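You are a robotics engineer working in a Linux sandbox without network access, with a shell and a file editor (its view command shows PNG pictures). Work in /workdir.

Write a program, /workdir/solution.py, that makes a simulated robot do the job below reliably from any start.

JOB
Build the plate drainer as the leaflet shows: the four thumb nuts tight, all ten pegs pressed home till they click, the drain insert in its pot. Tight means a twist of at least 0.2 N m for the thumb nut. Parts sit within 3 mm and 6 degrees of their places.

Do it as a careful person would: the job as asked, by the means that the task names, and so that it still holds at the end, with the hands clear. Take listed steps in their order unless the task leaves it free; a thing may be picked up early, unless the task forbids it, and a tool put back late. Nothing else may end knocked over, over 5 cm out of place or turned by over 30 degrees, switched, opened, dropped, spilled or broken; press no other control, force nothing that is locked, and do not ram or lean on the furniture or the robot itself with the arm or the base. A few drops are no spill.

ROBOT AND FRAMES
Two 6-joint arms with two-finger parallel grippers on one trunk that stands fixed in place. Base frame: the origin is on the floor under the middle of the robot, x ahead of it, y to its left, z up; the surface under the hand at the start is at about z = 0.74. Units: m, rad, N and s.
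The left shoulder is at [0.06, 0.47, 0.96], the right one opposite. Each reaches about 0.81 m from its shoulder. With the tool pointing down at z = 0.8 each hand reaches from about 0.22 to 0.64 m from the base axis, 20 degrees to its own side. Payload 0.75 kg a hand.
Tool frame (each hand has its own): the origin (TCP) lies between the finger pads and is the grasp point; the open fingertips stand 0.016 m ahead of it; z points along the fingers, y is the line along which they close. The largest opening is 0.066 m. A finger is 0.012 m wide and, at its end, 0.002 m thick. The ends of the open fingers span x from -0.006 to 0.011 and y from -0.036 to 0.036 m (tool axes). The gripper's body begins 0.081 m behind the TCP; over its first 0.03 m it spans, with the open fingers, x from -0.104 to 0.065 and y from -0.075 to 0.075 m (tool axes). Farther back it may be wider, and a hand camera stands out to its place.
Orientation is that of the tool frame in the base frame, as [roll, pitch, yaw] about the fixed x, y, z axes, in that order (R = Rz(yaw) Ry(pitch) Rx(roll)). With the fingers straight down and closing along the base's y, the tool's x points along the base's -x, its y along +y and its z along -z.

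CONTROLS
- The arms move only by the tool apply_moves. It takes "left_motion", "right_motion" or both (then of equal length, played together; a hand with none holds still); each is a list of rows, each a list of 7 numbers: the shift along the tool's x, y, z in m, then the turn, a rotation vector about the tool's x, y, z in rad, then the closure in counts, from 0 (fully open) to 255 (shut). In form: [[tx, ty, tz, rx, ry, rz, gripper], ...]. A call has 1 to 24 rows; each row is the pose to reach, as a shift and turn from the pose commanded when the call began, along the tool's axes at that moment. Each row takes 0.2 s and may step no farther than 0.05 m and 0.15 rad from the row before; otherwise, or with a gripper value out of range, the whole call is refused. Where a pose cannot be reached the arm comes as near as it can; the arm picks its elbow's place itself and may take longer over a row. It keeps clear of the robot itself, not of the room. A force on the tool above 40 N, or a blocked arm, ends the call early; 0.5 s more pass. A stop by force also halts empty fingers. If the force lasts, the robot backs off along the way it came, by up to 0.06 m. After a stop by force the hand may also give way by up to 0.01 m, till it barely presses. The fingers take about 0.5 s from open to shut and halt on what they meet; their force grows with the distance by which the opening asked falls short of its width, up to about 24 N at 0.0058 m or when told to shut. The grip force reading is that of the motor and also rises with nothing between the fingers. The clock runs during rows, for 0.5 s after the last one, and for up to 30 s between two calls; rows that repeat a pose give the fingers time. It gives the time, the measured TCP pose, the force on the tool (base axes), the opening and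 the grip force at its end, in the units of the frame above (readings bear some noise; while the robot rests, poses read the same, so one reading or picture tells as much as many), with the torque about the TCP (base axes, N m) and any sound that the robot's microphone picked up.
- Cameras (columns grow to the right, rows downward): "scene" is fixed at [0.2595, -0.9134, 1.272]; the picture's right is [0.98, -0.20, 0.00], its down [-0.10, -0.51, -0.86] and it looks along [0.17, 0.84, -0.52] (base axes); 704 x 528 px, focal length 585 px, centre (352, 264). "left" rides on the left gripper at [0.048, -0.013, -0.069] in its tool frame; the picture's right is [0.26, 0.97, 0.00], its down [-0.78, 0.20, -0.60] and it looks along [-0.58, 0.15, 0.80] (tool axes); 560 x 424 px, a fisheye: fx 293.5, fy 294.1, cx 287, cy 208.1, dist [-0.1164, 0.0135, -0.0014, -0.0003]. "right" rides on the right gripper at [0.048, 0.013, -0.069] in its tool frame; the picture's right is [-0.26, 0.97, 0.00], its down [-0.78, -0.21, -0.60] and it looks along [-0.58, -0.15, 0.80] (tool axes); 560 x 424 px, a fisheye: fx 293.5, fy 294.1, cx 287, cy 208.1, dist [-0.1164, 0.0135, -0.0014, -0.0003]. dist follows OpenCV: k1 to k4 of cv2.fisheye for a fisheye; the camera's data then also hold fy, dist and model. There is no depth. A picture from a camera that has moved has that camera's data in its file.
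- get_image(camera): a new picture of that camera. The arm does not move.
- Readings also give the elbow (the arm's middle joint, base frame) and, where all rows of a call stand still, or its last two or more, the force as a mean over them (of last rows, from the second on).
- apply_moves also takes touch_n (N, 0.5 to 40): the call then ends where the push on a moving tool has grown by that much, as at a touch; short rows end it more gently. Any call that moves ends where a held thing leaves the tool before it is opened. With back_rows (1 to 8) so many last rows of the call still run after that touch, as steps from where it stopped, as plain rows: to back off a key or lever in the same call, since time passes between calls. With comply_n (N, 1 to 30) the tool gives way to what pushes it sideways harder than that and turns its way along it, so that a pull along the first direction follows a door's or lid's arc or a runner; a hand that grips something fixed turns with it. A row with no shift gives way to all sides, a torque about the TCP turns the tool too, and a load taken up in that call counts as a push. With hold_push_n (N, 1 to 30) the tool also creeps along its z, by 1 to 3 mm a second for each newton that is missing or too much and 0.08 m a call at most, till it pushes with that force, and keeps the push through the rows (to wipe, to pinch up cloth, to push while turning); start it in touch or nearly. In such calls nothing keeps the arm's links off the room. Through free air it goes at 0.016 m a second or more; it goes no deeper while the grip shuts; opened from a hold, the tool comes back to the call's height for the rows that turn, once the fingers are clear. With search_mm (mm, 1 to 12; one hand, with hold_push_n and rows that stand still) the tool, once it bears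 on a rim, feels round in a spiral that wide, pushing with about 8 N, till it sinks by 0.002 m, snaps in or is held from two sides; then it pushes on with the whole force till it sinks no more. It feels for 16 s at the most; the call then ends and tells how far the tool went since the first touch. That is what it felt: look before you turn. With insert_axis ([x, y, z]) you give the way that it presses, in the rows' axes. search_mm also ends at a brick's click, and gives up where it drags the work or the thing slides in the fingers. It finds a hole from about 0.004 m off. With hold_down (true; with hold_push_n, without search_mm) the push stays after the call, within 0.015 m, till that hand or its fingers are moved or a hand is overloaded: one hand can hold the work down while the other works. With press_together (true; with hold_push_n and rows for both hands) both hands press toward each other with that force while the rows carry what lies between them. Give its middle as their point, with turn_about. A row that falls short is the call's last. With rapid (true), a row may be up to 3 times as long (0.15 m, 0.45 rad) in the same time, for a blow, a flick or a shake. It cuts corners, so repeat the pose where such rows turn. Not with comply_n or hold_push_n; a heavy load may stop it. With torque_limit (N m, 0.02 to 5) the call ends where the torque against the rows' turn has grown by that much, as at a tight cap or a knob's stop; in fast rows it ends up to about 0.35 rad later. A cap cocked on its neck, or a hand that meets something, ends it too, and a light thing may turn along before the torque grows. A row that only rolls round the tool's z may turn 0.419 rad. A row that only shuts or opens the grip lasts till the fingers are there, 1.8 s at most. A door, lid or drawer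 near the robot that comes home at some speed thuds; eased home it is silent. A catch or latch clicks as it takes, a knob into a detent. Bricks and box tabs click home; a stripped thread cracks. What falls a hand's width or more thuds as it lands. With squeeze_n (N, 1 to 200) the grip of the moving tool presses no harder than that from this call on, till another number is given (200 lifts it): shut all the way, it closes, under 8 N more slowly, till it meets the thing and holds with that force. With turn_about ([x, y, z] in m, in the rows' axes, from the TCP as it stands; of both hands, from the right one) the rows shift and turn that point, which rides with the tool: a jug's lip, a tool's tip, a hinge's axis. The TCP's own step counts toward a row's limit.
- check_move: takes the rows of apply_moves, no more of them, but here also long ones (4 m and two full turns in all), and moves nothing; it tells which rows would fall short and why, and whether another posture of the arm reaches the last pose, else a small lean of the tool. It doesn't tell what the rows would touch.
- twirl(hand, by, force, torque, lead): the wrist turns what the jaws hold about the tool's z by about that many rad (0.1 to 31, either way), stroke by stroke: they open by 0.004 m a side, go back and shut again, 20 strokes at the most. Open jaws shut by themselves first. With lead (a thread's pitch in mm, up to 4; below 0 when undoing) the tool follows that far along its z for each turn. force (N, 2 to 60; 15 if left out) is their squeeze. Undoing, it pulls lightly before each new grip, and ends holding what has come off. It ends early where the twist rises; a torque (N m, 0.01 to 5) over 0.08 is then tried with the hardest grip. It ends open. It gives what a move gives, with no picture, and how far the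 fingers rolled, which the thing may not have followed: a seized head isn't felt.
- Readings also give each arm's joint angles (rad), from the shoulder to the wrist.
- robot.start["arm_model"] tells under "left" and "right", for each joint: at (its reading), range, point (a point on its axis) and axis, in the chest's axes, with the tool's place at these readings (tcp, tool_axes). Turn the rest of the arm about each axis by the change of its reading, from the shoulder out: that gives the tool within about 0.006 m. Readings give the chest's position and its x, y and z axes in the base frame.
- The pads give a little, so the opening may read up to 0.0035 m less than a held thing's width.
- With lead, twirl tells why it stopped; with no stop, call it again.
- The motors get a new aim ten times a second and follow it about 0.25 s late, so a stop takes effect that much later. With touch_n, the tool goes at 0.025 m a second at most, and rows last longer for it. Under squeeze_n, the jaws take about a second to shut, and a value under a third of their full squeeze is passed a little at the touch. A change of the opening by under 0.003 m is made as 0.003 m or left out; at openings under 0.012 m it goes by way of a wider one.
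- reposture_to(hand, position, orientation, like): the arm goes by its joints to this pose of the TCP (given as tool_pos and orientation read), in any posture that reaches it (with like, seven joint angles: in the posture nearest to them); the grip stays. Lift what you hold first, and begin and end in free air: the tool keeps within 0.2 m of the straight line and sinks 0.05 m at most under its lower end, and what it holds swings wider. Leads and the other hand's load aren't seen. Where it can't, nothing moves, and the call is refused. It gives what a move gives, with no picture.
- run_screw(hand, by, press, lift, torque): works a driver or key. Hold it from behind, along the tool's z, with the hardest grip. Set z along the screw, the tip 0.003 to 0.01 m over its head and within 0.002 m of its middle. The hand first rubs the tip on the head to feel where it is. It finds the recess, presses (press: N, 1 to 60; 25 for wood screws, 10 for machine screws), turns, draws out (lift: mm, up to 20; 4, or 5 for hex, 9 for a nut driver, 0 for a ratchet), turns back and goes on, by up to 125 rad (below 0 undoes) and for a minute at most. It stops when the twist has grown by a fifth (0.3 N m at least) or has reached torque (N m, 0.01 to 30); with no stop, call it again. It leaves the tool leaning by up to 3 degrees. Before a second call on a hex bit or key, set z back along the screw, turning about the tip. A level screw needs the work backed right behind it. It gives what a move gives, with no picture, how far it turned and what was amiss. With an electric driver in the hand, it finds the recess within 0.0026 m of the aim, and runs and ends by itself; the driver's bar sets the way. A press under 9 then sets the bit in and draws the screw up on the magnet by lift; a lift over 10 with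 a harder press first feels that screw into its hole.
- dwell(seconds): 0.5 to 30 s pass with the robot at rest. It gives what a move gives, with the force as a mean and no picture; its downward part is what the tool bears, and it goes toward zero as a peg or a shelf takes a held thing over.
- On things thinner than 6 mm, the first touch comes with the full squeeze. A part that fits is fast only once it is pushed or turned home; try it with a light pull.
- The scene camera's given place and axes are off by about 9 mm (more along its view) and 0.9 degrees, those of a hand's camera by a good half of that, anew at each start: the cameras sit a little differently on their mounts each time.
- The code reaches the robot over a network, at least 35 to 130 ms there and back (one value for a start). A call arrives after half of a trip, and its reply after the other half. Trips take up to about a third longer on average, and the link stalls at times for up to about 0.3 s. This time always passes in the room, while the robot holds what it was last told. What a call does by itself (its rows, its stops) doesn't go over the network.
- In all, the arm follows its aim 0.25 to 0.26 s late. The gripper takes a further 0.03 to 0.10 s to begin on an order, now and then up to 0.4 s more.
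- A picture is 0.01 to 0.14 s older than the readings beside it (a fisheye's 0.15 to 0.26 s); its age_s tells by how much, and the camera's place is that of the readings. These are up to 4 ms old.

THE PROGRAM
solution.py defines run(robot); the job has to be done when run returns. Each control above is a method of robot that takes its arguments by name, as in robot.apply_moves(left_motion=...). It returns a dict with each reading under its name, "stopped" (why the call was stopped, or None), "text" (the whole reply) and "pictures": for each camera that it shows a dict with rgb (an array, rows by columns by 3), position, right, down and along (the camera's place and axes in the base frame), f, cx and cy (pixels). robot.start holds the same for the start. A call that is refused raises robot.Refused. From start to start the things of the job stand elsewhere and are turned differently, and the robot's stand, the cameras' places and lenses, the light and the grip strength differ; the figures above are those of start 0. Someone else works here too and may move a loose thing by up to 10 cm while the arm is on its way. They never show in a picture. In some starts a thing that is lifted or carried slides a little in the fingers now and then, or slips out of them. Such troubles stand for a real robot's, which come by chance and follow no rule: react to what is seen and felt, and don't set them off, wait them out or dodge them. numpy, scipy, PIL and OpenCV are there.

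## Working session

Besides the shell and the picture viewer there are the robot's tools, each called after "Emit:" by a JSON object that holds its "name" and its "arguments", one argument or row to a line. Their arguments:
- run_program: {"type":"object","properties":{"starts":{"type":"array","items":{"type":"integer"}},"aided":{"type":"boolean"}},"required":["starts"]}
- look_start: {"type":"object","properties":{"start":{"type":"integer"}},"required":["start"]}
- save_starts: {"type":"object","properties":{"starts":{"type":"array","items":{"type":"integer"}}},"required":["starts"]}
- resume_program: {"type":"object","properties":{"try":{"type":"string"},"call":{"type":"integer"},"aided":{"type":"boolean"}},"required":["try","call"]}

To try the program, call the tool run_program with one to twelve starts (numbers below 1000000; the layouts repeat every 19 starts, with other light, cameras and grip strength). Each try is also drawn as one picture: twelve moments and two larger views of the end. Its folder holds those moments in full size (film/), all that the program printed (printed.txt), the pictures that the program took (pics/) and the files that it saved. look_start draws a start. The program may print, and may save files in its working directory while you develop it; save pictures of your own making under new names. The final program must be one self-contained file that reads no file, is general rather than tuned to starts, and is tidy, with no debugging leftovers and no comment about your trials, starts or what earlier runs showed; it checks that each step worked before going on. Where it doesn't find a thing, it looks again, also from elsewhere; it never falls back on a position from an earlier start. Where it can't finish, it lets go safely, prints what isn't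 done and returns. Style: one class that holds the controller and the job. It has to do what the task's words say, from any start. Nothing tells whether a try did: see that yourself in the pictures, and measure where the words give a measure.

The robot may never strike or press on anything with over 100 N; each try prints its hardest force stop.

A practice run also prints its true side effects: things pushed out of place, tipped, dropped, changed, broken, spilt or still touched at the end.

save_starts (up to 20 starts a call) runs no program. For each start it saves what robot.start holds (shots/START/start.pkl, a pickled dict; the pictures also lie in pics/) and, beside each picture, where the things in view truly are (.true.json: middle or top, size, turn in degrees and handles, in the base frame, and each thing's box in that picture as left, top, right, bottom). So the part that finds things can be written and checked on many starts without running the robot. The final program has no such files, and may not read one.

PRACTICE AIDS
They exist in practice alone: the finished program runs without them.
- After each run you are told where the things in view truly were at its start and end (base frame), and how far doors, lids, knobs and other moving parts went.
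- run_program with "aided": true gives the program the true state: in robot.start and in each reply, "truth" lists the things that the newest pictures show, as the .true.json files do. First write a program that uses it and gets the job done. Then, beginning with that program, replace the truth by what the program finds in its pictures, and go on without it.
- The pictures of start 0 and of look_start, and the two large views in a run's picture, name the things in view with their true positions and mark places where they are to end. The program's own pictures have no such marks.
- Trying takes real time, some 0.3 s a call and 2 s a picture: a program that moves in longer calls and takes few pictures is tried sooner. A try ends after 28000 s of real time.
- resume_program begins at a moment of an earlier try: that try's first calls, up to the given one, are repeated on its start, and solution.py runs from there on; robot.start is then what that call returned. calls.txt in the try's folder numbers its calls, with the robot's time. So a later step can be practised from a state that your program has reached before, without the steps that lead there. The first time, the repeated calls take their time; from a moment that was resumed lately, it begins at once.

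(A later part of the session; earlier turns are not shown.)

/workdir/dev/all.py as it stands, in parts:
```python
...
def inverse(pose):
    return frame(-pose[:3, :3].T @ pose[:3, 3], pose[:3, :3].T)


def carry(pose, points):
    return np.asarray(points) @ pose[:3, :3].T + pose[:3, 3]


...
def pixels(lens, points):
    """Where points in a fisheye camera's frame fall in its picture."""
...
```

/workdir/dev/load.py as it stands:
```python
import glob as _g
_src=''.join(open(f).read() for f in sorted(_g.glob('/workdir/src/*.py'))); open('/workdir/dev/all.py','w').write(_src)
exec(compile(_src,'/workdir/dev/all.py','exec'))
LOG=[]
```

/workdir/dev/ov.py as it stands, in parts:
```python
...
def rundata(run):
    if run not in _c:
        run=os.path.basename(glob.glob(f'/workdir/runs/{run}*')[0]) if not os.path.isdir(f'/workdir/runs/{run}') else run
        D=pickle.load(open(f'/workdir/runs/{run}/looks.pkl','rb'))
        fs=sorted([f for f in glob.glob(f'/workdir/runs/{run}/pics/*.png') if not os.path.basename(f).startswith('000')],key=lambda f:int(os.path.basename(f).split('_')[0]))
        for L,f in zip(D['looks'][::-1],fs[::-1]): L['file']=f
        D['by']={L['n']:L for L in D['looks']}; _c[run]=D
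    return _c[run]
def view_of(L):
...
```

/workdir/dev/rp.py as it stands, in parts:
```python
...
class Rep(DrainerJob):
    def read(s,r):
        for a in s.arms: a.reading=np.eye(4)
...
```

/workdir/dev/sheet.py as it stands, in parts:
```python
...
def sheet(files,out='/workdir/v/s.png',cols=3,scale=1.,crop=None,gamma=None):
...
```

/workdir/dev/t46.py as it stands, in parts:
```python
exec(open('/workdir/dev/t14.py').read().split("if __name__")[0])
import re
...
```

```bash
cd /workdir && awk '/CHECKPOINT 427/,/CHECKPOINT 605/' runs/054_start68/log.txt | grep -v '^ *#' | grep -v ' e(' | grep -v travel | cut -c1-200 | sed -n 60,130p; awk '/CHECKPOINT 661/,/CHECKPOINT 788/' runs/054_start68/log.txt | grep -v '^ *#' | grep -v ' e(' | grep -v travel | cut -c1-170 | head -150
```

```text
    look #493
    look #495
    look #497
  < find_base None
  > search nut [0.3267 0.0908 0.7595]
    look #502
    look #504
    look #506
  < search None
  > restage nut@(327.0,90.5,759.1) l38
  < restage False
  > make_room nut@(327.0,90.5,759.1) l38
  < make_room ASTRAY
  > find_base 
    look #509
    look #511
    look #513
  < find_base None
  > search nut [0.327  0.0905 0.7591]
    look #518
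    look #520
    look #522
  < search None
  > restage nut@(327.0,90.5,760.1) l36
    > pick nut@(327.0,90.5,760.1) l36 left a1.90 r0.0 o44 c3.3
      look #524
      - sight_loose nut@(327.0,90.5,760.1) l36 = None [2 fits s0.61 n65 d(-0.2,-0.1,-0.7) r(-17.4,39.8,8.5)]
    < pick True
    > put_down left (356.0,60.0,792.1)l51 (356.0,60.0,787.0)l0
      look #531
      - sight_held left = True [9 fits s0.57 n62 d(-0.1,0.1,-0.6) r(0.3,17.1,-1.5)]
      > let_go left 0.0416
      < let_go None
      look #535
      - sight_loose nut@(355.1,60.2,787.0) l0 = None [2 fits s0.75 n81 d(2.1,5.6,0.3) r(-0.4,0.7,-1.7)]
    < put_down None
  < restage True
  > pick nut@(357.2,65.8,787.3) l0 left a0.00 r0.0 o44 c0.0
    look #538
    - sight_loose nut@(357.2,65.8,787.3) l0 = None [2 fits s0.76 n82 d(0.3,0.9,0.9) r(-1.8,-0.4,-1.5)]
  < pick True
  > fit_in left near left nut
    > start left near left nut
      > line_up left near left nut (359.9,131.0,798.3)l0 None
        look #545
        - sight_held left False = True [1 fits s0.74 n85 d(-1.1,-0.5,-0.6) r(-0.8,-22.4,0.7)]
          - sight_base  = (391.7,-14.5,740.5)l0 [1 fits s0.78 n132 d(0.3,0.2,0.5) r(-0.4,0.3,-3.0)]
        - aim near left nut = (360.7,131.2,787.4)l0 [1 fits s0.78 n132 d(0.3,0.2,0.5) r(-0.4,0.3,-3.0)]
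      < line_up (360.3,132.5,798.1)l0
      > enter left near left nut (360.3,132.5,798.1)l0 0 0
      < enter True
      > lodge left near left nut (360.3,132.5,798.1)l0
      < lodge True
    < start True
  < fit_in None
  > screw nut@(360.7,131.2,792.0) l0 near left nut
      look #552
        - sight_base  = (390.8,-14.2,741.2)l0 [1 fits s0.74 n73 d(-0.9,0.3,1.2) r(1.7,0.2,8.0)]
      - aim near left nut = (358.6,131.2,788.4)l0 [1 fits s0.74 n73 d(-0.9,0.3,1.2) r(1.7,0.2,8.0)]
    - standing left nut@(360.7,131.2,792.0) l0 near left nut = 0.006042 
      look #559
        - sight_base  = (391.7,-12.0,741.1)l0 [1 fits s0.69 n74 d(1.0,2.1,1.1) r(1.7,0.1,-7.8)]
      - aim near left nut = (360.7,133.6,788.4)l0 [1 fits s0.69 n74 d(1.0,2.1,1.1) r(1.7,0.1,-7.8)]
    - standing left nut@(359.6,131.2,794.5) l0 near left nut = 0.005292 
      look #566
        - sight_base  = (391.8,-10.7,740.4)l0 [1 fits s0.70 n69 d(0.0,1.3,0.4) r(0.9,0.4,-4.5)]
      - aim near left nut = (361.4,135.1,787.5)l0 [1 fits s0.70 n69 d(0.0,1.3,0.4) r(0.9,0.4,-4.5)]
    - standing left nut@(362.0,133.5,793.7) l0 near left nut = 0.004633 
      look #573
        - sight_base  = (392.6,-8.2,740.8)l0 [1 fits s0.66 n72 d(0.9,2.5,0.8) r(1.4,0.3,-8.4)]
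      - aim near left nut = (363.5,137.8,788.0)l0 [1 fits s0.66 n72 d(0.9,2.5,0.8) r(1.4,0.3,-8.4)]
CHECKPOINT 661 t 1153 wall 1868
> install peg 2 of the far row
  > pick peg@(524.2,-226.3,791.8) l0 right a-0.52 r0.0 o30 c2.7
    look #664
    - sight_loose peg@(524.2,-226.3,791.8) l0 = None [1 fits s0.84 n88 d(-1.9,0.4,-0.1) r(0.2,-1.1,-0.3)]
  < pick True
  > fit_in right peg 2 of the far row
    > start right peg 2 of the far row
      > line_up right peg 2 of the far row (449.2,64.8,844.2)l29 None
        look #671
        - sight_held right True = True [136 fits s0.47 n110 d(-2.3,-1.1,6.8) r(17.8,37.0,-8.6)]
          - sight_base  = (392.6,0.2,740.0)l0 [1 fits s0.89 n61 d(-1.2,0.0,0.0) r(0.4,-0.1,-0.3)]
        - aim peg 2 of the far row = (446.8,62.9,809.5)l0 [4 fits s0.89 n61 d(-1.2,0.0,0.0) r(0.4,-0.1,-0.3)]
        look #673
        - sight_held right True = True [136 fits s0.48 n82 d(-8.1,0.5,2.9) r(3.0,-112.6,-6.3)]
          - sight_base  = (392.6,-0.1,740.2)l0 [1 fits s0.92 n60 d(0.0,0.1,0.2) r(0.2,0.1,-0.8)]
        - aim peg 2 of the far row = (446.8,62.6,809.6)l0 [4 fits s0.92 n60 d(0.0,0.1,0.2) r(0.2,0.1,-0.8)]
      < line_up (444.0,59.5,849.0)l31
      > enter right peg 2 of the far row (444.0,59.5,849.0)l31 0 0
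      < enter False
      > line_up right peg 2 of the far row (444.0,59.5,849.0)l31 None
        look #686
        - sight_held right True = True [136 fits s0.48 n95 d(-0.6,0.6,-1.8) r(-5.7,108.1,1.9)]
          - sight_base  = (392.5,-0.1,740.7)l0 [1 fits s0.91 n60 d(-0.1,0.4,0.7) r(0.9,-0.2,-0.8)]
        - aim peg 2 of the far row = (446.9,62.8,810.2)l0 [4 fits s0.91 n60 d(-0.1,0.4,0.7) r(0.9,-0.2,-0.8)]
      < line_up (444.5,59.9,848.5)l33
      > enter right peg 2 of the far row (444.5,59.9,848.5)l33 0 0
      < enter False
      > line_up right peg 2 of the far row (444.5,59.9,848.5)l33 None
        look #696
        - sight_held right True = True [136 fits s0.52 n87 d(-8.0,0.5,2.9) r(1.6,-115.0,-4.4)]
          - sight_base  = (392.6,0.5,740.2)l0 [1 fits s0.90 n58 d(-0.0,0.8,0.2) r(0.4,-0.3,-0.5)]
        - aim peg 2 of the far row = (446.7,62.9,809.9)l0 [4 fits s0.90 n58 d(-0.0,0.8,0.2) r(0.4,-0.3,-0.5)]
      < line_up (444.6,60.2,847.5)l35
      > enter right peg 2 of the far row (444.6,60.2,847.5)l35 -0.0007 0
      < enter False
      > line_up right peg 2 of the far row (444.6,60.2,847.5)l35 None
        look #705
        - sight_held right True = True [136 fits s0.52 n87 d(-7.6,0.3,3.0) r(-0.9,-121.7,-1.2)]
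          - sight_base  = (392.5,0.2,740.3)l0 [1 fits s0.93 n55 d(-0.0,0.4,0.3) r(0.4,0.3,-1.5)]
        - aim peg 2 of the far row = (446.3,62.3,810.8)l0 [4 fits s0.93 n55 d(-0.0,0.4,0.3) r(0.4,0.3,-1.5)]
        look #707
        - sight_held right True = False [134 fits s0.60 n106 d(5.5,0.6,-1.9) r(-6.6,85.8,6.9)]
        look #709
        - sight_held right True = False [136 fits s0.57 n108 d(6.6,0.9,-2.9) r(-8.7,125.8,8.7)]
        look #711
        - sight_held right True = False [136 fits s0.58 n108 d(5.9,0.7,-2.5) r(-8.5,99.9,8.4)]
      < line_up None
    < start False
    > swivel right -0.52
    < swivel None
    > start right peg 2 of the far row
      > line_up right peg 2 of the far row (444.5,57.0,845.4)l29 None
        look #718
        - sight_held right True = True [136 fits s0.54 n98 d(7.4,0.1,-2.6) r(0.8,126.6,-0.2)]
          - sight_base  = (392.3,-0.7,740.6)l0 [1 fits s0.84 n66 d(0.3,-0.0,0.6) r(0.3,-0.3,1.1)]
        - aim peg 2 of the far row = (446.5,62.0,810.6)l0 [4 fits s0.86 n78 d(50.1,31.1,32.6) r(0.5,-1.2,-0.9)]
      < line_up (444.9,57.0,847.6)l31
      > enter right peg 2 of the far row (444.9,57.0,847.6)l31 0 0
      < enter False
      > line_up right peg 2 of the far row (444.9,57.0,847.6)l31 None
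        look #732
        - sight_held right True = True [136 fits s0.52 n89 d(-0.4,-0.4,-0.6) r(2.3,-1.9,-0.3)]
          - sight_base  = (392.5,-0.9,740.9)l0 [1 fits s0.86 n61 d(0.3,-0.0,0.9) r(0.5,-0.4,4.0)]
        - aim peg 2 of the far row = (447.1,62.3,809.2)l0 [4 fits s0.91 n71 d(50.6,31.5,31.2) r(0.4,-0.3,5.3)]
      < line_up (445.7,57.9,845.3)l33
      > enter right peg 2 of the far row (445.7,57.9,845.3)l33 0 0
      < enter False
      > line_up right peg 2 of the far row (445.7,57.9,845.3)l33 None
        look #739
        - sight_held right True = False [134 fits s0.63 n102 d(5.7,0.9,-2.4) r(-12.2,104.3,9.8)]
        look #741
        - sight_held right True = False [136 fits s0.60 n103 d(5.9,0.9,-2.5) r(-13.0,108.1,10.3)]
        look #743
        - sight_held right True = True [136 fits s0.60 n104 d(5.7,0.9,-2.2) r(-12.4,111.4,9.9)]
          - sight_base  = (392.8,-0.4,740.8)l0 [1 fits s0.89 n52 d(-0.3,0.5,0.8) r(0.7,0.2,0.4)]
        - aim peg 2 of the far row = (447.0,62.4,810.0)l0 [4 fits s0.89 n52 d(-0.3,0.5,0.8) r(0.7,0.2,0.4)]
        look #745
        - sight_held right True = True [136 fits s0.62 n105 d(-2.2,-0.3,-1.5) r(12.8,-150.2,-8.4)]
          - sight_base  = (392.9,-0.5,740.6)l0 [1 fits s0.88 n42 d(-0.0,0.3,0.6) r(0.8,-0.3,-0.0)]
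        - aim peg 2 of the far row = (447.0,62.7,809.7)l0 [4 fits s0.88 n42 d(-0.0,0.3,0.6) r(0.8,-0.3,-0.0)]
        look #747
        - sight_held right True = False [22 fits s0.78 n92 d(1.0,0.3,-1.4) r(0.6,13.2,0.7)]
      < line_up None
    < start False
    > swivel right -0.52
    < swivel None
    > start right peg 2 of the far row
      > line_up right peg 2 of the far row (448.2,64.5,843.9)l29 None
        look #754
        - sight_held right True = True [30 fits s0.64 n113 d(2.1,0.1,-2.6) r(12.5,60.2,-6.6)]
          - sight_base  = (392.5,-0.8,740.6)l0 [1 fits s0.86 n73 d(-0.5,-0.3,0.6) r(-0.1,0.8,-4.8)]
        - aim peg 2 of the far row = (446.8,60.9,810.2)l0 [4 fits s0.87 n60 d(49.4,29.7,32.2) r(0.0,0.4,-3.9)]
        look #756
        - sight_held right True = False [22 fits s0.80 n95 d(0.7,0.2,-1.2) r(2.7,3.9,-0.6)]
        look #758
        - sight_held right True = False [128 fits s0.75 n95 d(0.5,0.1,-1.0) r(3.7,-2.4,-1.5)]
        look #760
        - sight_held right True = False [128 fits s0.71 n95 d(0.4,0.0,-0.8) r(2.2,-2.7,-0.8)]
      < line_up None
    < start False
    > swivel right -0.52
    < swivel None
    > start right peg 2 of the far row
      > line_up right peg 2 of the far row (450.1,60.6,842.8)l29 None
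        look #767
        - sight_held right True = True [22 fits s0.73 n93 d(0.5,-0.1,-0.5) r(4.0,16.5,-2.3)]
          - sight_base  = (392.3,0.5,740.7)l0 [1 fits s0.91 n62 d(-0.2,2.6,0.7) r(1.0,-0.2,1.0)]
        - aim peg 2 of the far row = (446.9,64.3,809.5)l0 [4 fits s0.91 n62 d(-0.2,2.6,0.7) r(1.0,-0.2,1.0)]
        look #769
        - sight_held right True = True [22 fits s0.82 n96 d(0.2,-0.0,-0.0) r(2.3,7.5,-0.9)]
          - sight_base  = (392.9,1.0,740.0)l0 [1 fits s0.95 n57 d(0.1,-0.3,-0.0) r(-0.0,-0.1,-0.9)]
        - aim peg 2 of the far row = (447.0,64.0,809.5)l0 [4 fits s0.95 n57 d(0.1,-0.3,-0.0) r(-0.0,-0.1,-0.9)]
      < line_up (450.5,63.7,843.3)l33
      > enter right peg 2 of the far row (450.5,63.7,843.3)l33 0 0
      < enter True
      > lodge right peg 2 of the far row (450.5,63.7,843.3)l33
        look #777
        - sight_held right = True [1 fits s0.78 n95 d(0.5,-0.2,-0.1) r(6.7,20.6,-4.4)]
        > let_go right 0.0236
        < let_go None
      < lodge True
    < start True
  < fit_in None
  > press peg@(447.1,64.0,814.3) l0 peg 2 of the far row
      look #783
        - sight_base  = (393.8,0.2,740.7)l0 [1 fits s0.67 n184 d(0.9,-0.8,0.7) r(-0.1,-0.8,2.2)]
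      - aim peg 2 of the far row = (447.9,63.7,810.1)l0 [4 fits s0.88 n168 d(50.7,31.1,32.1) r(0.7,-0.8,1.7)]
    - standing left peg@(447.1,64.0,814.3) l0 peg 2 of the far row = 0.004385 
  < press True
< install None
> bring_base 
< bring_base None
CHECKPOINT 788 t 1332 wall 2239
```

```bash
cd /workdir && cat dev/ov.py | head -60; ./py dev/ov.py 054_start68 671 673 686 707 739 747 756 758 767 -c 3 -s 1
```

```text
"""./py dev/ov.py RUN n n n ... : overlays of the fits made in these looks -> v/s.png"""
import sys,glob,os,pickle
sys.path.insert(0,'/workdir/dev')
exec(open('/workdir/dev/load.py').read())
from sheet import sheet
np.set_printoptions(precision=2,suppress=True,linewidth=200)
_c={}
def rundata(run):
    if run not in _c:
        run=os.path.basename(glob.glob(f'/workdir/runs/{run}*')[0]) if not os.path.isdir(f'/workdir/runs/{run}') else run
        D=pickle.load(open(f'/workdir/runs/{run}/looks.pkl','rb'))
        fs=sorted([f for f in glob.glob(f'/workdir/runs/{run}/pics/*.png') if not os.path.basename(f).startswith('000')],key=lambda f:int(os.path.basename(f).split('_')[0]))
        for L,f in zip(D['looks'][::-1],fs[::-1]): L['file']=f
        D['by']={L['n']:L for L in D['looks']}; _c[run]=D
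    return _c[run]
def view_of(L):
    rgb=cv2.GaussianBlur(cv2.imread(L['file'])[...,::-1].astype(np.float32),(0,0),.7); lens=L['lens']
    rows,columns=np.indices(rgb.shape[:2]); inside=np.hypot(columns-lens['cx'],rows-lens['cy'])<.945*lens['f']
    blank=np.where(np.pad(inside[2:-2,2:-2],2),-9,9).astype(np.float32); v=Record(lens=lens,rgb=rgb,blank=blank,width=L['width'],given=L['given'],reading=L['reading'])
    if 'camera' in L:
        v.camera=L['camera']; v.hand=blank.copy()
        for p in finger_shape(v.width): paint(v.hand,lens,inverse(L['mount']),p,9,3)
        v.cover=v.hand; v.things=[Record(kind=k,pose=p,seat=s,held=h) for k,p,s,h in L['things']]
    return v
def canvas(v,z=2,g=.7): return cv2.resize((255*(v.rgb/255)**g).astype(np.uint8),None,fx=z,fy=z,interpolation=cv2.INTER_CUBIC)
def drawfit(v,parts,pose,im,z=2):
    for s,sl,w,idx,pl in edge_profiles(v,parts,pose,4):
        o,c=best_edges(s,np.zeros(len(s)),1.5); m=c*np.exp(-.5*(o/1.2)**2)
        for u,k in zip(pl[:,4],m):
            x,y=np.round((u+.5)*z-.5).astype(int); im[max(y,0):y+2,max(x,0):x+2]=(0,255,0) if k>.5 else (255,255,0) if k>.2 else (255,0,0)
    return im
def overlay(L,z=2):
    v=view_of(L); im=canvas(v,z); best={}
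    for f in L['fits']:
        if f['kind'] and (f['kind'] not in best or f['score']>best[f['kind']]['score'] or True) :
            key=(f['kind'],f['camera'] is L.get('mount') or np.allclose(f['camera'],L.get('mount',0)))
            if key not in best or f['score']>best[key]['score']: best[key]=f
    for (kind,own),f in best.items():
        w=Record(**vars(v)); w.camera=f['camera']
        if not own: cover_up(w,[t for t in v.things if t.kind!='board' and not (t.kind==kind and size(t.pose[:3,3]-f['guess'][:3,3])<.012)])
        drawfit(w,SHAPES[kind],f['pose'],im,z)
    cv2.putText(im,'#%d '%L['n']+' '.join('%s %.2f'%(k[0],f['score']) for k,f in best.items()),(4,14*z),0,.45*z,(255,255,0),z//2+1)
    return im
if __name__=='__main__':
    import argparse; a=argparse.ArgumentParser(); a.add_argument('items',nargs='*'); a.add_argument('-c',type=int,default=2); a.add_argument('-s',type=float,default=.7); a.add_argument('-z',type=int,default=2); a.add_argument('--crop',type=lambda s:tuple(map(int,s.split(','))))
    a=a.parse_args(); ims=[]
    for it in a.items:
        if it.isdigit() and '_' not in it: 
            im=overlay(D['by'][int(it)],a.z)
            if a.crop: x0,y0,x1,y1=[c*a.z for c in a.crop]; im=im[y0:y1,x0:x1]
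            ims.append(im)
        else: D=rundata(it)
    sheet(ims,'/workdir/v/s.png',a.c,a.s)
```

```bash
cd /workdir && cat src/c_vision.py; cat src/b_shape.py
```

```text
# ---------------------------------------------------------------- pictures

# Per look: the colour mix whose step locates an edge, and log-colour mixes
# in one of which the inside has to exceed the outside by about one.
LOOKS = {
    "grey": ((-1, 0, 1), [(-6.7, 0, 6.7)]),
    "green": ((-1, 1, 0), [(-8.3, 8.3, 0)]),
    "hole": ((-1, 0, 0), [(-5, 0, 0)]),
    "dots": ((-1, 0, 0), [(-2, 0, 0)]),
    "bright": ((0.3, 0.3, 0.4), [(0, 0, 5)]),
    "wood": (None, [(10, 0, -10), (2.5, 0, 0)]),
    "pale": (None, [(-5, 0, 10)]),
    "white": (None, [(-10, 0, 10), (0, 0, 3), (0, 0, -3)]),
    "any": (None, []),
}


def pixels(lens, points):
    """Where points in a fisheye camera's frame fall in its picture."""
    off_axis = np.hypot(points[..., 0], points[..., 1]) + 1e-12
    angle = np.minimum(np.arctan2(off_axis, points[..., 2]), 1.5)
    square = angle * angle
    k = lens["dist"]
    scale = angle * (1 + square * (k[0] + square * (k[1] + square * (k[2] + square * k[3]))))
    scale /= off_axis
    return np.stack([lens["cx"] + lens["f"] * scale * points[..., 0],
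                     lens["cy"] + lens["fy"] * scale * points[..., 1]], -1)


def sample(image, places, border=0):
    return cv2.remap(image, places.astype(np.float32), None, cv2.INTER_LINEAR,
                     borderMode=cv2.BORDER_CONSTANT, borderValue=border)


def outline(part, seen_from, spacing):
    """Points along a piece's silhouette in the camera's frame, with outward normals."""
    corners = carry(seen_from, part.points)
    ranges = size(corners)
    sights = corners / ranges[:, None]
    middle = unit(sights.mean(0))
    across = unit(np.array([middle[2], 0, -middle[0]]))
    plane = sights @ np.c_[across, np.cross(middle, across)]
    plane /= np.maximum(sights @ middle, 0.05)[:, None]
    first = cv2.convexHull(plane.astype(np.float32), returnPoints=False)[:, 0]
    second = np.roll(first, -1)
    lengths = size(sights[second] - sights[first]) + 1e-9
    ends = np.cumsum(lengths)
    count = int(np.clip(ends[-1] / spacing, 12, 240))
    along = (np.arange(count) + 0.5) * ends[-1] / count
    side = np.searchsorted(ends, along)
    rest = (ends[side] - along) / lengths[side]
    first, second = first[side], second[side]
    near, far = rest / ranges[first], (1 - rest) / ranges[second]
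    points = (near[:, None] * corners[first] + far[:, None] * corners[second])
    normals = unit(np.cross(sights[first], sights[second]))
    return points / (near + far)[:, None], -normals * np.sign(normals @ middle)[:, None]


def paint(image, lens, seen_from, part, value, margin=2):
    """Fills a piece's silhouette."""
    if carry(seen_from, part.points)[:, 2].max() > 0:
        points, normals = outline(part, seen_from, 0.02)
        border = pixels(lens, unit(points) + normals * margin / lens["f"])
        cv2.fillPoly(image, [np.round(border).astype(np.int32)], float(value))


def cover_up(view, things, lift=0.0):
    """Marks where things lie in a view, each piece by the height of its top; round things so much higher."""
    view.cover = view.hand.copy()
    layers = [(carry(thing.pose, part.points)[:, 2].max() + lift * (thing.kind in ROUND),
               inverse(view.camera) @ thing.pose, part)
              for thing in things for part in SHAPES[thing.kind] if part.solid]
    for top, seen_from, part in sorted(layers, key=lambda layer: layer[0]):
        paint(view.cover, view.lens, seen_from, part, top)
    np.maximum(view.cover, view.hand, out=view.cover)


def edge_profiles(view, parts, pose, reach):
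    """How much like its edge the picture looks across each visible point of the outline."""
    seen_from = inverse(view.camera) @ pose
    focal = view.lens["f"]
    steps = np.arange(-reach - 3, reach + 4) / focal
    found = []
    for index, part in enumerate(parts):
        if not part.look:
            continue
        if part.facing:
            centre = carry(seen_from, part.points.mean(0))
            if -part.facing * unit(centre) @ seen_from[:3, 2] < 0.25:
                continue
        points, normals = outline(part, seen_from, 4 / focal)
        world = carry(view.camera, points)
        sights = unit(points)
        places = pixels(view.lens, sights[:, None] + steps[:, None] * normals[:, None])
        cover = sample(view.cover, places, 9.0)
        shown = cover[:, reach + 3] < world[:, 2] + 0.004
        if not shown.any():
            continue
        colour = sample(view.rgb, places[shown])
        if part.look == "green":  # glare bleaches the wood round it, so the red is given back
            colour[..., 0] += np.clip(colour[..., 0] - 235, 0, 20) * colour[..., 2] / 100
        sums = np.cumsum(np.pad(colour, ((0, 0), (1, 0), (0, 0))), 1)
        inside, outside = (sums[:, 3:-4] - sums[:, :-7]) / 3, (sums[:, 7:] - sums[:, 4:-3]) / 3
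        drop = colour[:, 2:-4] - colour[:, 4:-2]
        locate, tests = LOOKS[part.look]
        strength = size(drop) / 1.7 if locate is None else np.maximum(drop @ locate, 0)
        strength /= (inside + outside).mean(-1) / 2 + 15
        if tests:
            strength *= np.clip(np.inner(np.log((inside + 6) / (outside + 6)), tests).max(-1), 0, 1)
        if part.look == "dots":
            strength = maximum_filter1d(strength, len(points) // 12 + 1, 0)
        strength *= cover[shown][:, 3:-3] < 5
        turned = normals[shown] @ view.camera[:3, :3].T * (focal / size(points[shown]))[:, None]
        slopes = np.c_[turned, np.cross(world[shown] - pose[:3, 3], turned)]
        found.append((strength, slopes, np.full(len(slopes), part.weight),
                      np.full(len(slopes), index), places[shown][:, 3:-3]))
    return found


def best_edges(strength, expected, spread):
    """Per profile, the strongest edge near the expected offset: its offset and its certainty."""
    reach = strength.shape[1] // 2
    offsets = np.arange(-reach + 1, reach)
    before, here, after = strength[:, :-2], strength[:, 1:-1], strength[:, 2:]
    peaks = here * ((here >= before) & (here > after))
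    best = np.argmax(peaks * np.exp(-0.5 * ((offsets - expected[:, None]) / spread) ** 2), 1)
    rows = np.arange(len(best))
    before, here, after = before[rows, best], here[rows, best], after[rows, best]
    fine = np.clip(0.5 * (after - before) / np.maximum(2 * here - before - after, 1e-6), -0.5, 0.5)
    peak = peaks[rows, best]
    return offsets[best] + fine, peak ** 2 / (peak ** 2 + 0.05 ** 2)


def lever(arm):
    """Restates a nudge about one point as a nudge about another that lies so far from it."""
    return np.block([[np.eye(3), np.cross(np.eye(3), arm).T], [np.zeros((3, 3)), np.eye(3)]])


def fit(parts, pose, views, doubt, reaches=(10, 6, 4), about=None):
    """Fits a shape's pose to the edges in some views, from a guess with the given doubt."""
    spread = lever(np.zeros(3) if about is None else about - pose[:3, 3]) / np.array(doubt)[:, None]
    guess, prior = pose, spread.T @ spread
    result = Record(pose=pose, score=0.0, count=0, info=prior, scores=np.zeros(len(parts)))
    for stage, reach in enumerate(reaches):
        found = [row for view in views for row in edge_profiles(view, parts, pose, reach)]
        if not found:
            return result
        strength, slopes, weight, index, places = (np.concatenate(column) for column in zip(*found))
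        step, earlier = np.zeros(6), gap(guess, pose)
        last = stage == len(reaches) - 1
        for spread in np.geomspace(reach * 0.7, 1.5 if last else reach * 0.3, 5):
            offset, certainty = best_edges(strength, slopes @ step, spread)
            for _ in range(2):
                miss = offset - slopes @ step
                trust = weight * certainty / (1 + (2 * miss / spread) ** 2) ** 2 / spread ** 2
                info = slopes.T * trust @ slopes
                step = np.linalg.solve(info + prior, slopes.T @ (trust * offset) - prior @ earlier)
        pose = nudged(pose, step)
    miss = offset - slopes @ step
    match = certainty * np.exp(-0.5 * (miss / 1.2) ** 2)
    counts = np.bincount(index, minlength=len(parts))
    return Record(pose=pose, score=match @ weight / weight.sum(), count=len(match), info=info + prior,
                  scores=np.bincount(index, match, len(parts)) / np.maximum(counts, 1))


def best_fit(parts, guesses, views, doubt, reaches=(10, 6, 4), about=None, enough=1.0):
    """The best of the fits from several guesses, or the first that is good enough."""
    best = Record(score=-1.0, count=0)
    for guess in guesses:
        best = max(best, fit(parts, guess, views, doubt, reaches, about), key=lambda result: result.score)
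        if best.score > enough:
            break
    return best


def flatten(view, image, height, xs, ys):
    """A picture as seen from straight above, on a level plane; rows run along x."""
    grid = np.stack(np.broadcast_arrays(xs[:, None], ys[None, :], height), -1)
    places = pixels(view.lens, carry(inverse(view.camera), grid))
    return sample(image, places), sample(view.cover, places, 9.0) < height


def tint(view, mix):
    return (np.log(view.rgb + 6) @ np.float32(mix)).astype(np.float32)


def box_kernel(length, width, yaw, cell, span):
    reach = np.arange(-span, span + 1) * cell
    along = reach[:, None] * np.cos(yaw) + reach * np.sin(yaw)
    across = reach * np.cos(yaw) - reach[:, None] * np.sin(yaw)
    kernel = (np.clip((length / 2 - np.abs(along)) / cell + 0.5, 0, 1)
              * np.clip((width / 2 - np.abs(across)) / cell + 0.5, 0, 1))
    return kernel.astype(np.float32)


def under(image, kernel):
    return cv2.filter2D(image.astype(np.float32), -1, kernel, borderType=cv2.BORDER_CONSTANT)


def spot_base(view, around, span, swing):
    """The likeliest level pose, if any, of the grey base on the wooden top near a guess."""
    cell = 0.004
    steps = np.arange(-0.2 - span, 0.2 + span, cell)
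    xs, ys = around[0, 3] + steps, around[1, 3] + steps
    warmth, shown = flatten(view, tint(view, (1, 0, -1)), TABLE + 0.008, xs, ys)
    if shown.sum() < 500:
        return []
    dazzled = flatten(view, view.rgb[..., 0], TABLE + 0.008, xs, ys)[0] > 240
    grey = np.clip(np.percentile(warmth[shown], 75) - warmth - 0.15, 0, 0.3) * (shown & ~dazzled)
    near = (np.abs(steps) < span)[:, None] & (np.abs(steps) < span)
    best, place = 0.08, []
    for yaw in heading(around[:, 0]) + np.arange(-swing, swing + 0.01, 0.04):
        inner, edge, outer = (box_kernel(0.335 + more, 0.170 + more, yaw, cell, 52)
                              for more in (-0.05, 0, 0.035))
        means = [under(grey, band) / (under(shown, band) + 0.15 * band.sum())
                 for band in (edge - 0.8 * inner, outer - edge)]
        score = (means[0] - means[1]) * near
        i, j = np.unravel_index(score.argmax(), score.shape)
        if score[i, j] > best:
            best, place = score[i, j], [frame((xs[i], ys[j], TABLE), rot(UP * yaw))]
    return place


def find_fingers(views, mount):
    """Where the open fingers are seen, against where the camera's given mount would put them."""
    stack = np.array([view.rgb for view in views])
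    warmth = np.square(np.maximum(stack[..., :1] - stack[..., 2:], 1))
    steady = [Record(lens=views[0].lens, rgb=(stack * warmth).sum(0) / warmth.sum(0), camera=mount,
                     cover=np.maximum(views[0].blank, -0.034))]
    guesses = [shift(*place) for place in product((-0.007, 0, 0.007), (-0.004, 0.004), (-0.007, 0, 0.007))]
    return best_fit(finger_shape(0.066), guesses, steady, [0.008] * 3 + [0.006] * 3, (16, 8, 4)).pose

# ---------------------------------------------------------------- shapes

STUDS = [(u, v) for u in (-0.142, 0.066) for v in (0.045, -0.045)]
STUD_HOLES = {"bearer": 0.045, "rail": 0.104}
THREAD = 0.0009
RING = 0.1265
PEG_HOLES = [0.032 * k for k in range(-2, 3)]


def circle(radius, z, x=0.0, y=0.0, count=20):
    angles = np.arange(count) * 2 * np.pi / count
    radius /= np.sqrt(np.cos(np.pi / count))
    return np.c_[x + radius * np.cos(angles), y + radius * np.sin(angles), np.full(count, z)]


def drum(radius, low, high, x=0.0, y=0.0):
    return np.r_[circle(radius, low, x, y), circle(radius, high, x, y)]


def block(length, width, height, centre=(0, 0, 0)):
    return np.array([[x, y, z] for x in (-length, length) for y in (-width, width)
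                     for z in (-height, height)]) / 2 + centre


def piece(points, look=None, weight=1.0, facing=0, solid=True):
    """A convex piece. One with a facing is a flat mark, seen only from that side along z."""
    return Record(points=np.array(points, float), look=look, weight=weight, facing=facing,
                  solid=solid and not facing)


def base_shape():
    """The origin is on the table under the middle; x runs toward the pot's ring."""
    tray = [circle(0.0122, z, x * 0.1553, y * 0.0726, 16)
            for x in (-1, 1) for y in (-1, 1) for z in (0.005, 0.0152)]
    return ([piece(np.vstack(tray), "grey", solid=False),
             piece(circle(0.0322, 0.0168, RING, count=32), "bright", 0.3, 1),
             piece(circle(0.0285, 0.0168, RING, count=32), "hole", 0.3, 1),
             piece(block(0.328, 0.163, 0.006, (0, 0, 0.003))), piece(drum(0.032, 0, 0.0168, RING))]
            + [piece(drum(0.0027, 0.036, 0.0475, u, v), "bright") for u, v in STUDS]
            + [piece(block(0.33, 0.004, 0.015, (0, side * 0.083, 0.0075))) for side in (-1, 1)]
            + [piece(block(0.004, 0.16, 0.015, (side * 0.1655, 0, 0.0075))) for side in (-1, 1)])


def bar_shape(length, width, height, stud_holes, peg_holes=()):
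    return ([piece(block(length, width, height), "wood", 0.5)]
            + [piece(circle(0.0032, side * height / 2, x), "hole", facing=side)
               for x in (-stud_holes, stud_holes) for side in (1, -1)]
            + [piece(circle(0.005, height / 2, x), "hole", facing=1) for x in peg_holes])


def peg_shape():
    dome = [circle(0.006 * np.cos(a), 0.0365 + 0.006 * np.sin(a), count=16) for a in np.linspace(0, 1.4, 5)]
    return [piece(np.vstack([circle(0.006, 0.0255)] + dome), "green"),
            piece(drum(0.005, -0.0425, 0.0255), "any", 0.3)]


def finger_shape(opening):
    """Both fingers in the tool's frame: blade, knuckle and root."""
    blade = np.array([[9.0, 0.65, 16.5], [-0.7, 0.05, 15.1], [19.9, 25.5, -38.5],
                      [-23.9, 6.45, -49.6], [17.2, 7.0, -38.5]])
    knuckle = drum(10.0, 5.5, 26.5, 18.2, -50.5)[:, [0, 2, 1]]
    root = np.array([[x, y, z] for y in (5.5, 27.0)
                     for x, z in ((25.0, -52.0), (-23.0, -46.0), (-33.0, -66.0), (21.0, -66.0))])
    return [piece((points / 1000 + [0, opening / 2, 0]) * [1, side, 1], look)
            for side in (-1, 1) for points, look in ((blade, "grey"), (knuckle, None), (root, None))]


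def skin(parts, spacing):
    """Points all over the surface of the solid pieces."""
    cloud = []
    for part in (part for part in parts if part.solid):
        low, high = part.points.min(0), part.points.max(0)
        counts = np.ceil((high - low) / spacing).astype(int) + 1
        grid = np.stack(np.meshgrid(*map(np.linspace, low, high, counts)), -1).reshape(-1, 3)
        faces = ConvexHull(part.points).equations
        depth = (grid @ faces[:, :3].T + faces[:, 3]).max(1)
        cloud += [grid[(depth < 1e-6) & (depth > -0.9 * spacing)], part.points]
    return np.vstack(cloud)


SHAPES = {
    "base": base_shape(),
    "board": [piece(block(0.31, 0.2, 0.01), "any")],
    "bearer": bar_shape(0.128, 0.026, 0.016, STUD_HOLES["bearer"]),
    "rail": bar_shape(0.240, 0.028, 0.018, STUD_HOLES["rail"], PEG_HOLES),
    "nut": [piece(drum(0.013, -0.003, 0.007), "green"), piece(drum(0.0075, -0.007, -0.003), "green", 0.3),
            piece(circle(0.0031, 0.007), "hole", facing=1), piece(circle(0.0031, -0.007), "hole", 0.3, -1)],
    "peg": peg_shape(),
    "pot": [piece(np.r_[circle(0.0275, -0.04), circle(0.028, 0.04)], "green"),
            piece(circle(0.0249, 0.04), "hole", facing=1)],
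    "insert": [piece(drum(0.0244, -0.05, -0.047), "white"), piece(drum(0.0035, -0.04, 0.033), "white", 0.5),
               piece(drum(0.0076, 0.036, 0.049), "white"), piece(circle(0.0178, -0.047), "dots", facing=1)],
}
SKINS = {kind: skin(parts, 0.002) for kind, parts in SHAPES.items()}
ROUND = ("nut", "peg", "pot", "insert")
FOOT = piece(circle(0.005, -0.0425), "pale", 2.0, solid=False)


def underside(kind, pose):
    """The height of a part's lowest point."""
    return min(carry(pose, part.points)[:, 2].min() for part in SHAPES[kind])


def sole(kind):
    """From a part's origin down to the middle of its underside."""
    return shift(z=underside(kind, np.eye(4)))


def resting(kind, position, axes, level):
    """The pose, so turned and over that place, in which a part just touches a level."""
    pose = frame((position[0], position[1], 0), axes)
    return shift(z=level - underside(kind, pose)) @ pose
```

View /workdir/v/s.png

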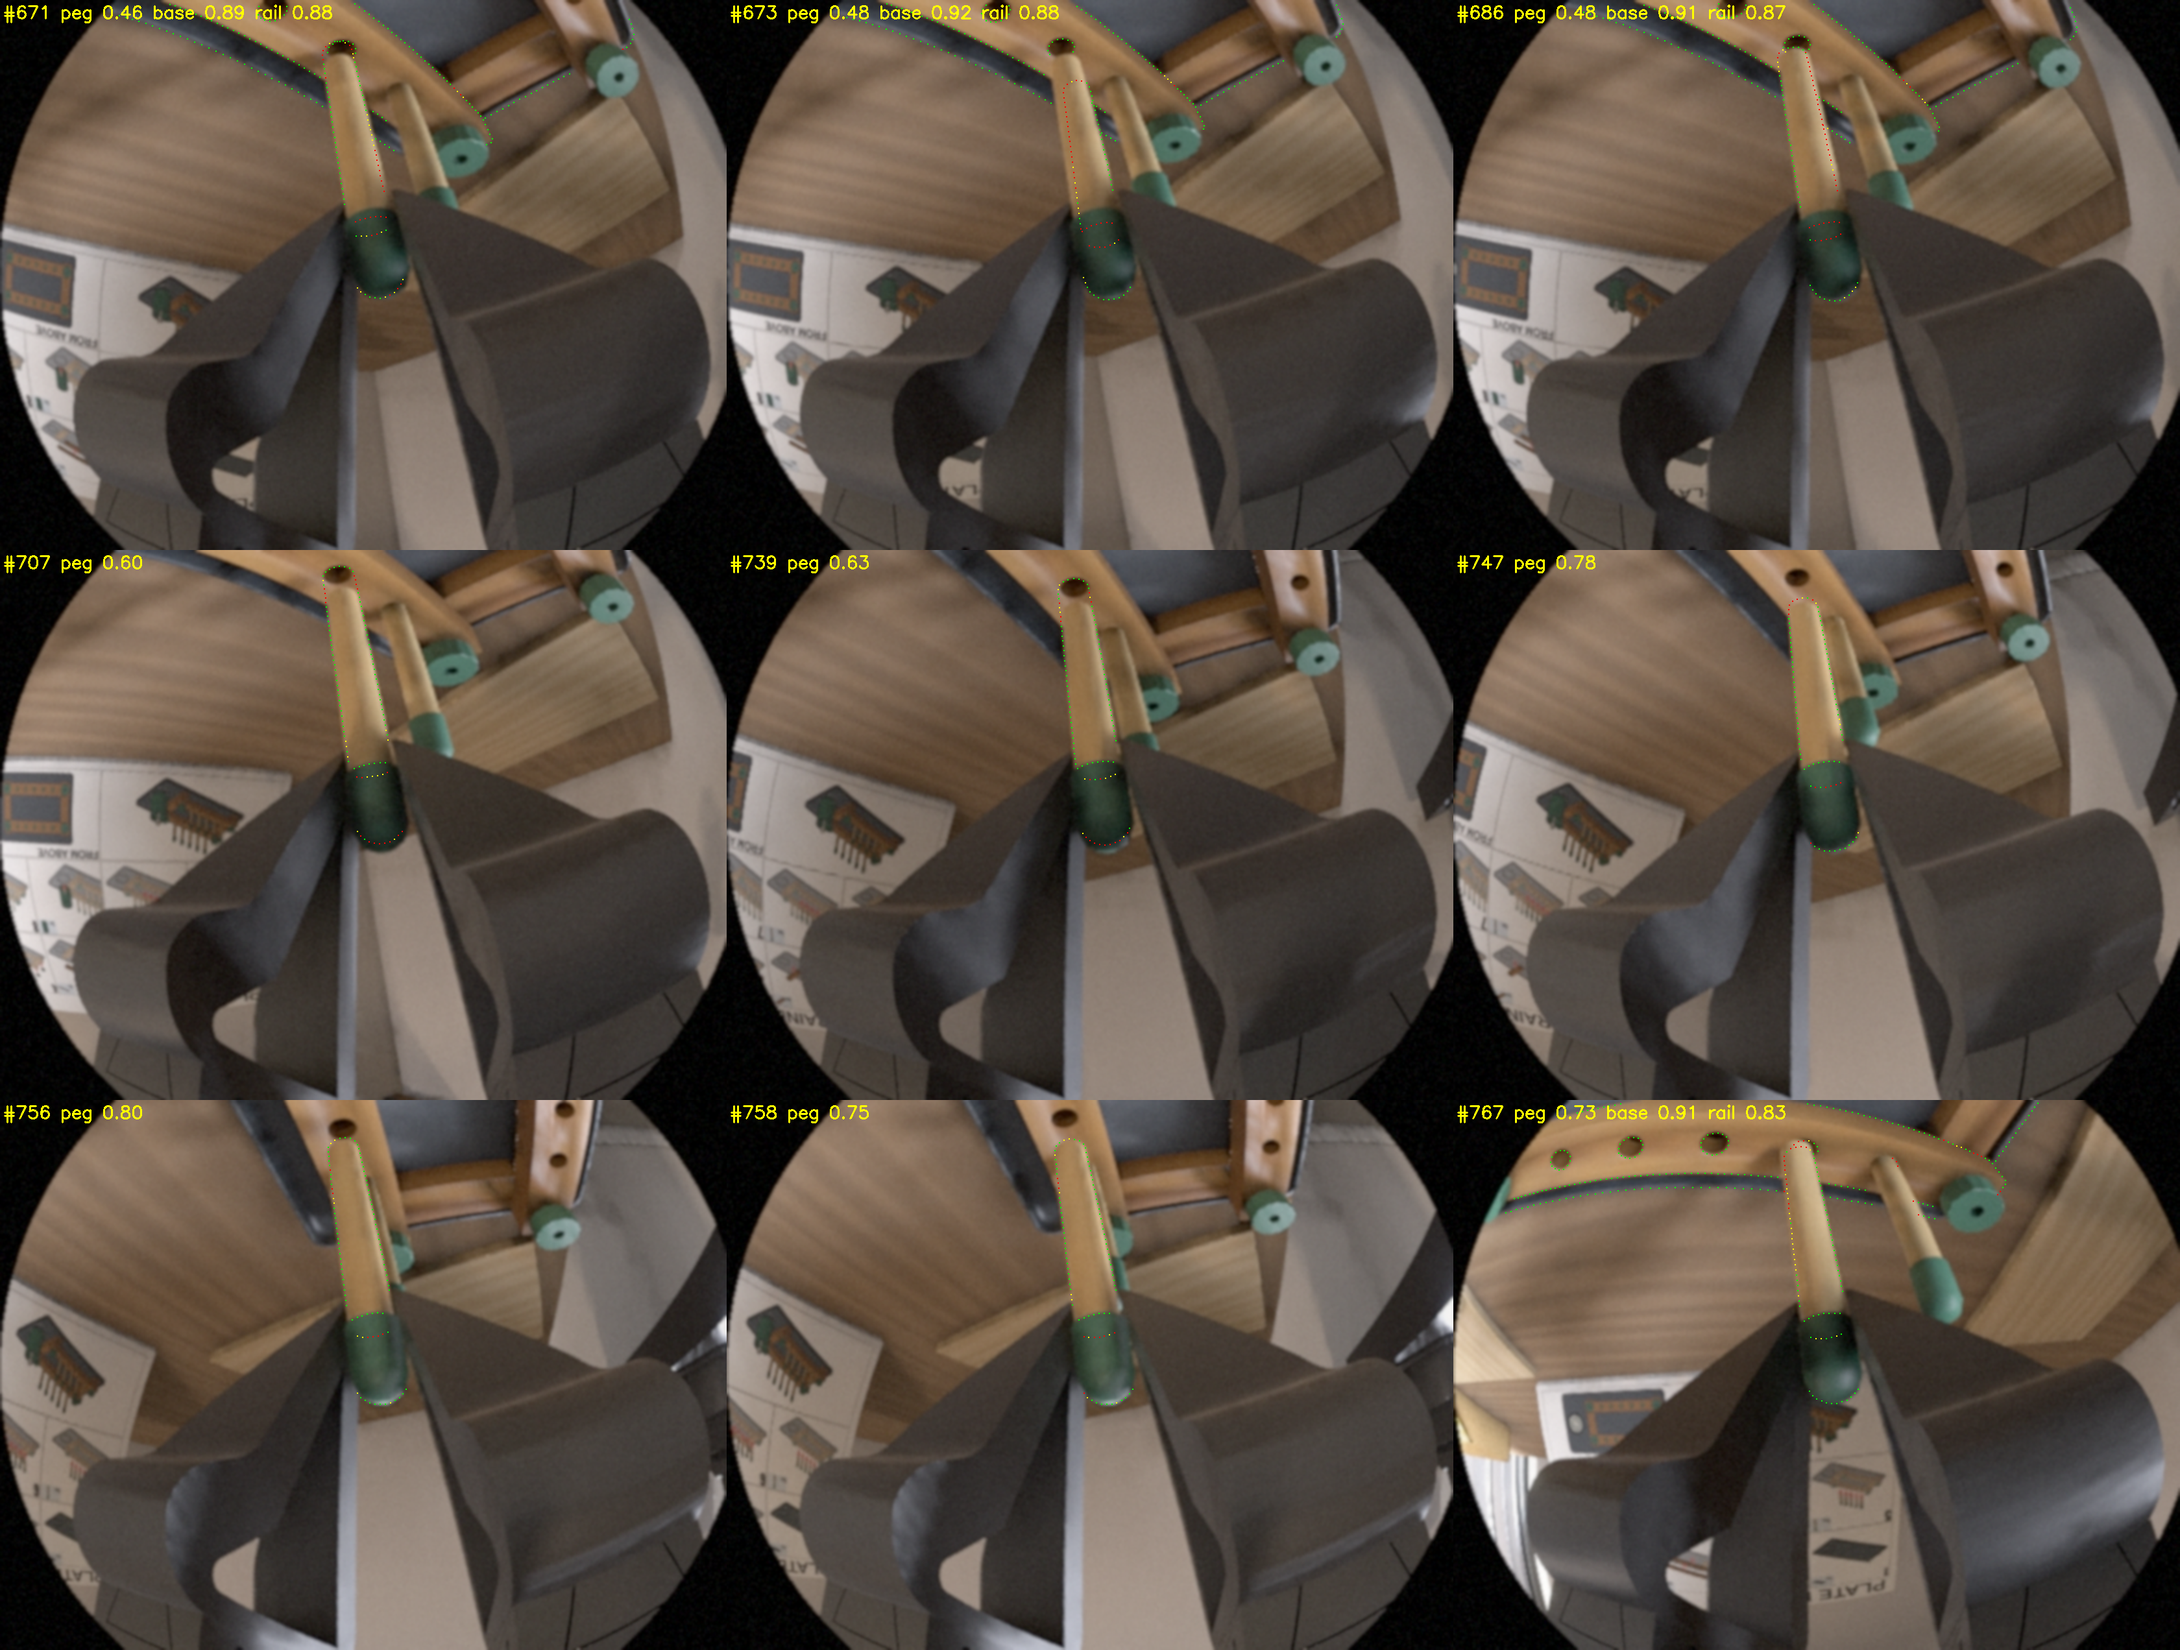

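```bash
cd /workdir && for r in 046 047 049 053 054; do dev/sm $r | tr '|' '\n' | grep -E '==|p[fn][1-5]:.*(LU|--)' ; done; sed -n 1,60p dev/t14.py; cat build.py | head -150
```

```text
== 046_start52
 [670] pf4: R-0.52--+<snap> 60s 
== 046_start54
== 046_start55
 [507] pf1: R-0.68--+<snap> 85s 
 [565] pf2: R-0.68--+<snap> 70s 
 [994] pn4: R-0.26----+<snap> 75s 
== 046_start59
 [900] pn4: R-0.26--+<snap> PF 75s 
== 047_start44
 [656] pf3: R-0.52--+<snap> 67s 
 [740] pf5: R-0.26--+<snap> 55s 
 [824] pn2: R-0.26--+<snap> 54s 
== 047_start45
 [591] pf3: R-0.52-----+<snap> 92s 
== 047_start48
 [746] pf1: R-0.52---+<snap> 96s 
 [1059] pn4: R0.00------+<snap> 87s 
 [1129] pn5: R0.00--+<snap> 57s 
== 047_start51
 [569] pf1: R-0.52---+<snap> 81s 
== 049_start47
== 049_start50
 [628] pf3: R-0.52---+<snap> 68s 
 [851] pn4: R-0.26--+<snap> 60s 
== 049_start53
 [566] pf1: R-0.68--+<snap> 75s 
== 049_start56
== 053_start65
== 053_start67
 [563] pf1: R-0.68--+<snap> 72s 
== 053_start71
 [890] pn4: R-0.26-+ PF PF L0.00 !sight_loose FINDBASE SEARCH R-0.26-- LU SWIVEL-----------{1150 short}--{1170 short}{1172 short}{1174 short} LU SWIVEL{1177 short}{1178 short}{1179 short}-+ PF PF L0.00 !sight_loose FINDBASE SEARCH RESTAGE ROOM FINDBASE SEARCH RESTAGE ROOM FINDBASE SEARCH 616s
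== 053_start73
 [528] pf1: R0.52----+<snap> 93s 
 [695] pf5: R-0.26--+<snap> 52s 
 [738] pn1: R-0.52----+<snap> 80s 
== 054_start58
== 054_start62
== 054_start68
 [605] pf1: R-0.68 LU SWIVEL-+<snap> 84s 
 [661] pf2: R-0.52--- LU SWIVEL-- LU SWIVEL LU SWIVEL+<snap> 179s 
 [959] pn4: R-0.26--+<snap> 72s 
 [1014] pn5: R0.00 LU SWIVEL LU SWIVEL+<snap> 82s 
== 054_start90
 [641] pf5: R-0.52--+<snap> 57s 
 [683] pn1: R-0.68- LU SWIVEL----+<snap> 110s 
exec(open('/workdir/dev/rp.py').read())
import zlib
np.set_printoptions(precision=4,suppress=True,linewidth=200)
def job_at(run,ck):
    j=Rep(Record(start=None)); vars(j).update(pickle.loads(zlib.decompress(open(f'/workdir/runs/{run}/ck/{ck}.pkl','rb').read()))); return j
def at_look(j,L):
    v=view_of(L); seats_={s.name:s for s in seats()}
    j.things=[Record(kind=k,pose=p,seat=seats_.get(s)) for k,p,s,h in L['things']]; j.base=j.things[0]
    arm=j.arms[L['arm']=='right']; v.arm=arm; arm.pose=L['pose']
    for a in j.arms: a.held=None
    if L['held']: arm.held=[t for t,x in zip(j.things,L['things']) if x[3]][0]; arm.in_hand=L['held'][1]
    return arm,v
if __name__=='__main__':
    D=rundata('039_start42'); j=job_at('039_start42',263)
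    V=[at_look(j,D['by'][n])[1] for n in (283,285,287)]; t0=time.time()
    print('edge nut',[(t.pose[:3,3],np.degrees(lean(t.pose))) for t in discover('nut',1,V,j.things,j.ground,.56)],time.time()-t0)
    D=rundata('039_start38'); j=job_at('039_start38',848); seat=seats()[-1]
    for L in D['looks']:
        if L['n']>848 and 'things' in L:
            arm,v=at_look(j,L); ins=j.of_kind('insert')
            if arm.held and size(arm.held.pose[:2,3]-(j.base.pose@seat.pose)[:2,3])<.02:
                g=arm.in_hand; s=j.sight_held(arm,v); r=fit(SHAPES['insert'],arm.in_hand,[Record(lens=v.lens,rgb=v.rgb,cover=v.hand,camera=arm.mount)],[.001]*3+[.01]*3,(4,))
                print(L['n'],'held',s,'%.2f'%r.score,r.scores,gap(g,arm.in_hand)*1000)
            elif ins and size(ins[0].pose[:2,3]-(j.base.pose@seat.pose)[:2,3])<.01:
                j.look=lambda a:v; j.move=lambda *a,**k:None
                try: print(L['n'],'standing',j.standing(arm,ins[0],seat))
                except InterruptedError: print(L['n'],'standing ASTRAY')
import sys,glob
src=''.join(open(f).read() for f in sorted(glob.glob('/workdir/src/*.py')))
if sys.argv[1:]!=['final']:
    cfg=eval('dict(%s)'%','.join(sys.argv[1:]))
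    src+='\n\nCFG = %r\n'%cfg+open('/workdir/dev/harness.py').read()
compile(src,'solution.py','exec'); open('/workdir/solution.py','w').write(src); print(len(src.splitlines()),'lines')
```

```bash
cd /workdir && cat dev/rp.py | head -40; cat > dev/t45.py <<'E'
exec(open('/workdir/dev/t14.py').read().split("if __name__")[0])
ims=[]
items=[('054_start68',n) for n in (671,673,686,707,739,747,756,767)]
D=rundata('054_start90'); items+=[('054_start90',L['n']) for L in D['looks'] if 683<L['n']<760 and L.get('held')][:8]
for run,n in items:
    L=rundata(run)['by'][n]; v=view_of(L)
    p=pixels(v.lens,carry(inverse(L['mount'])@L['held'][1],np.array([0,0,-.0425]))).astype(int)
    x0,y0=max(p[0]-35,0),max(p[1]-30,0); c=v.rgb[y0:y0+70,x0:x0+70]
    lg=np.log(c+6)
    tiles=[c.astype(np.uint8)]
    for mix,k in (((-5,0,10),60),((-10,20,-10),60),((-10,10,0),60)):
        t=lg@np.float32(mix); t=np.clip(128+k*(t-np.median(t)),0,255).astype(np.uint8); tiles.append(np.dstack([t]*3))
    im=cv2.resize(np.hstack(tiles),None,fx=3,fy=3,interpolation=cv2.INTER_CUBIC); cv2.putText(im,str(n),(2,14),0,.5,(255,255,0),1); ims.append(im)
sheet(ims,'/workdir/v/s.png',2,1)
E
./py dev/t45.py
```

```text
"""offline replay of the survey: calibrate + take_stock"""
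import sys,glob,os,pickle,json,time
sys.path.insert(0,'/workdir/dev')
_argv=sys.argv; sys.argv=sys.argv[:1]
exec(open('/workdir/dev/ov.py').read().split("if __name__")[0]); sys.argv=_argv
import multiprocessing as mp
class Rep(DrainerJob):
    def read(s,r):
        for a in s.arms: a.reading=np.eye(4)
def surveyed(run):
    j=Rep(Record(start=None)); V=[]
    if os.path.exists(f'/workdir/runs/{run}/looks.pkl'): Ls=rundata(run)['looks'][:26]
    else:
        import data; Ls=[]
        for h in ('left','right'):
            for d in [d for d in data.load(run)[1] if d['h']==h][:13]:
                Ls.append(dict(file=d['f'],lens={k:d['c'][k] for k in ('f','fy','cx','cy','dist')},width=d['w'],given=d['C'],reading=d['tool'],arm=h))
    for L in Ls:
        v=view_of({k:x for k,x in L.items() if k!='camera'}); v.arm=j.arms[L['arm']=='right']; V.append(v)
    return j,V
def allruns():
    R={}
    for d in sorted(glob.glob('/workdir/runs/0*')):
        r=os.path.basename(d); n=int(r[:3])
        if n in (18,19) or (n>=39 and 'resume' not in open(d+'/solution.py').read().split('CFG = ')[-1].split('\n')[0] and os.path.exists(d+'/looks.pkl')): R[int(r[9:])]=r
    return list(R.values())
```

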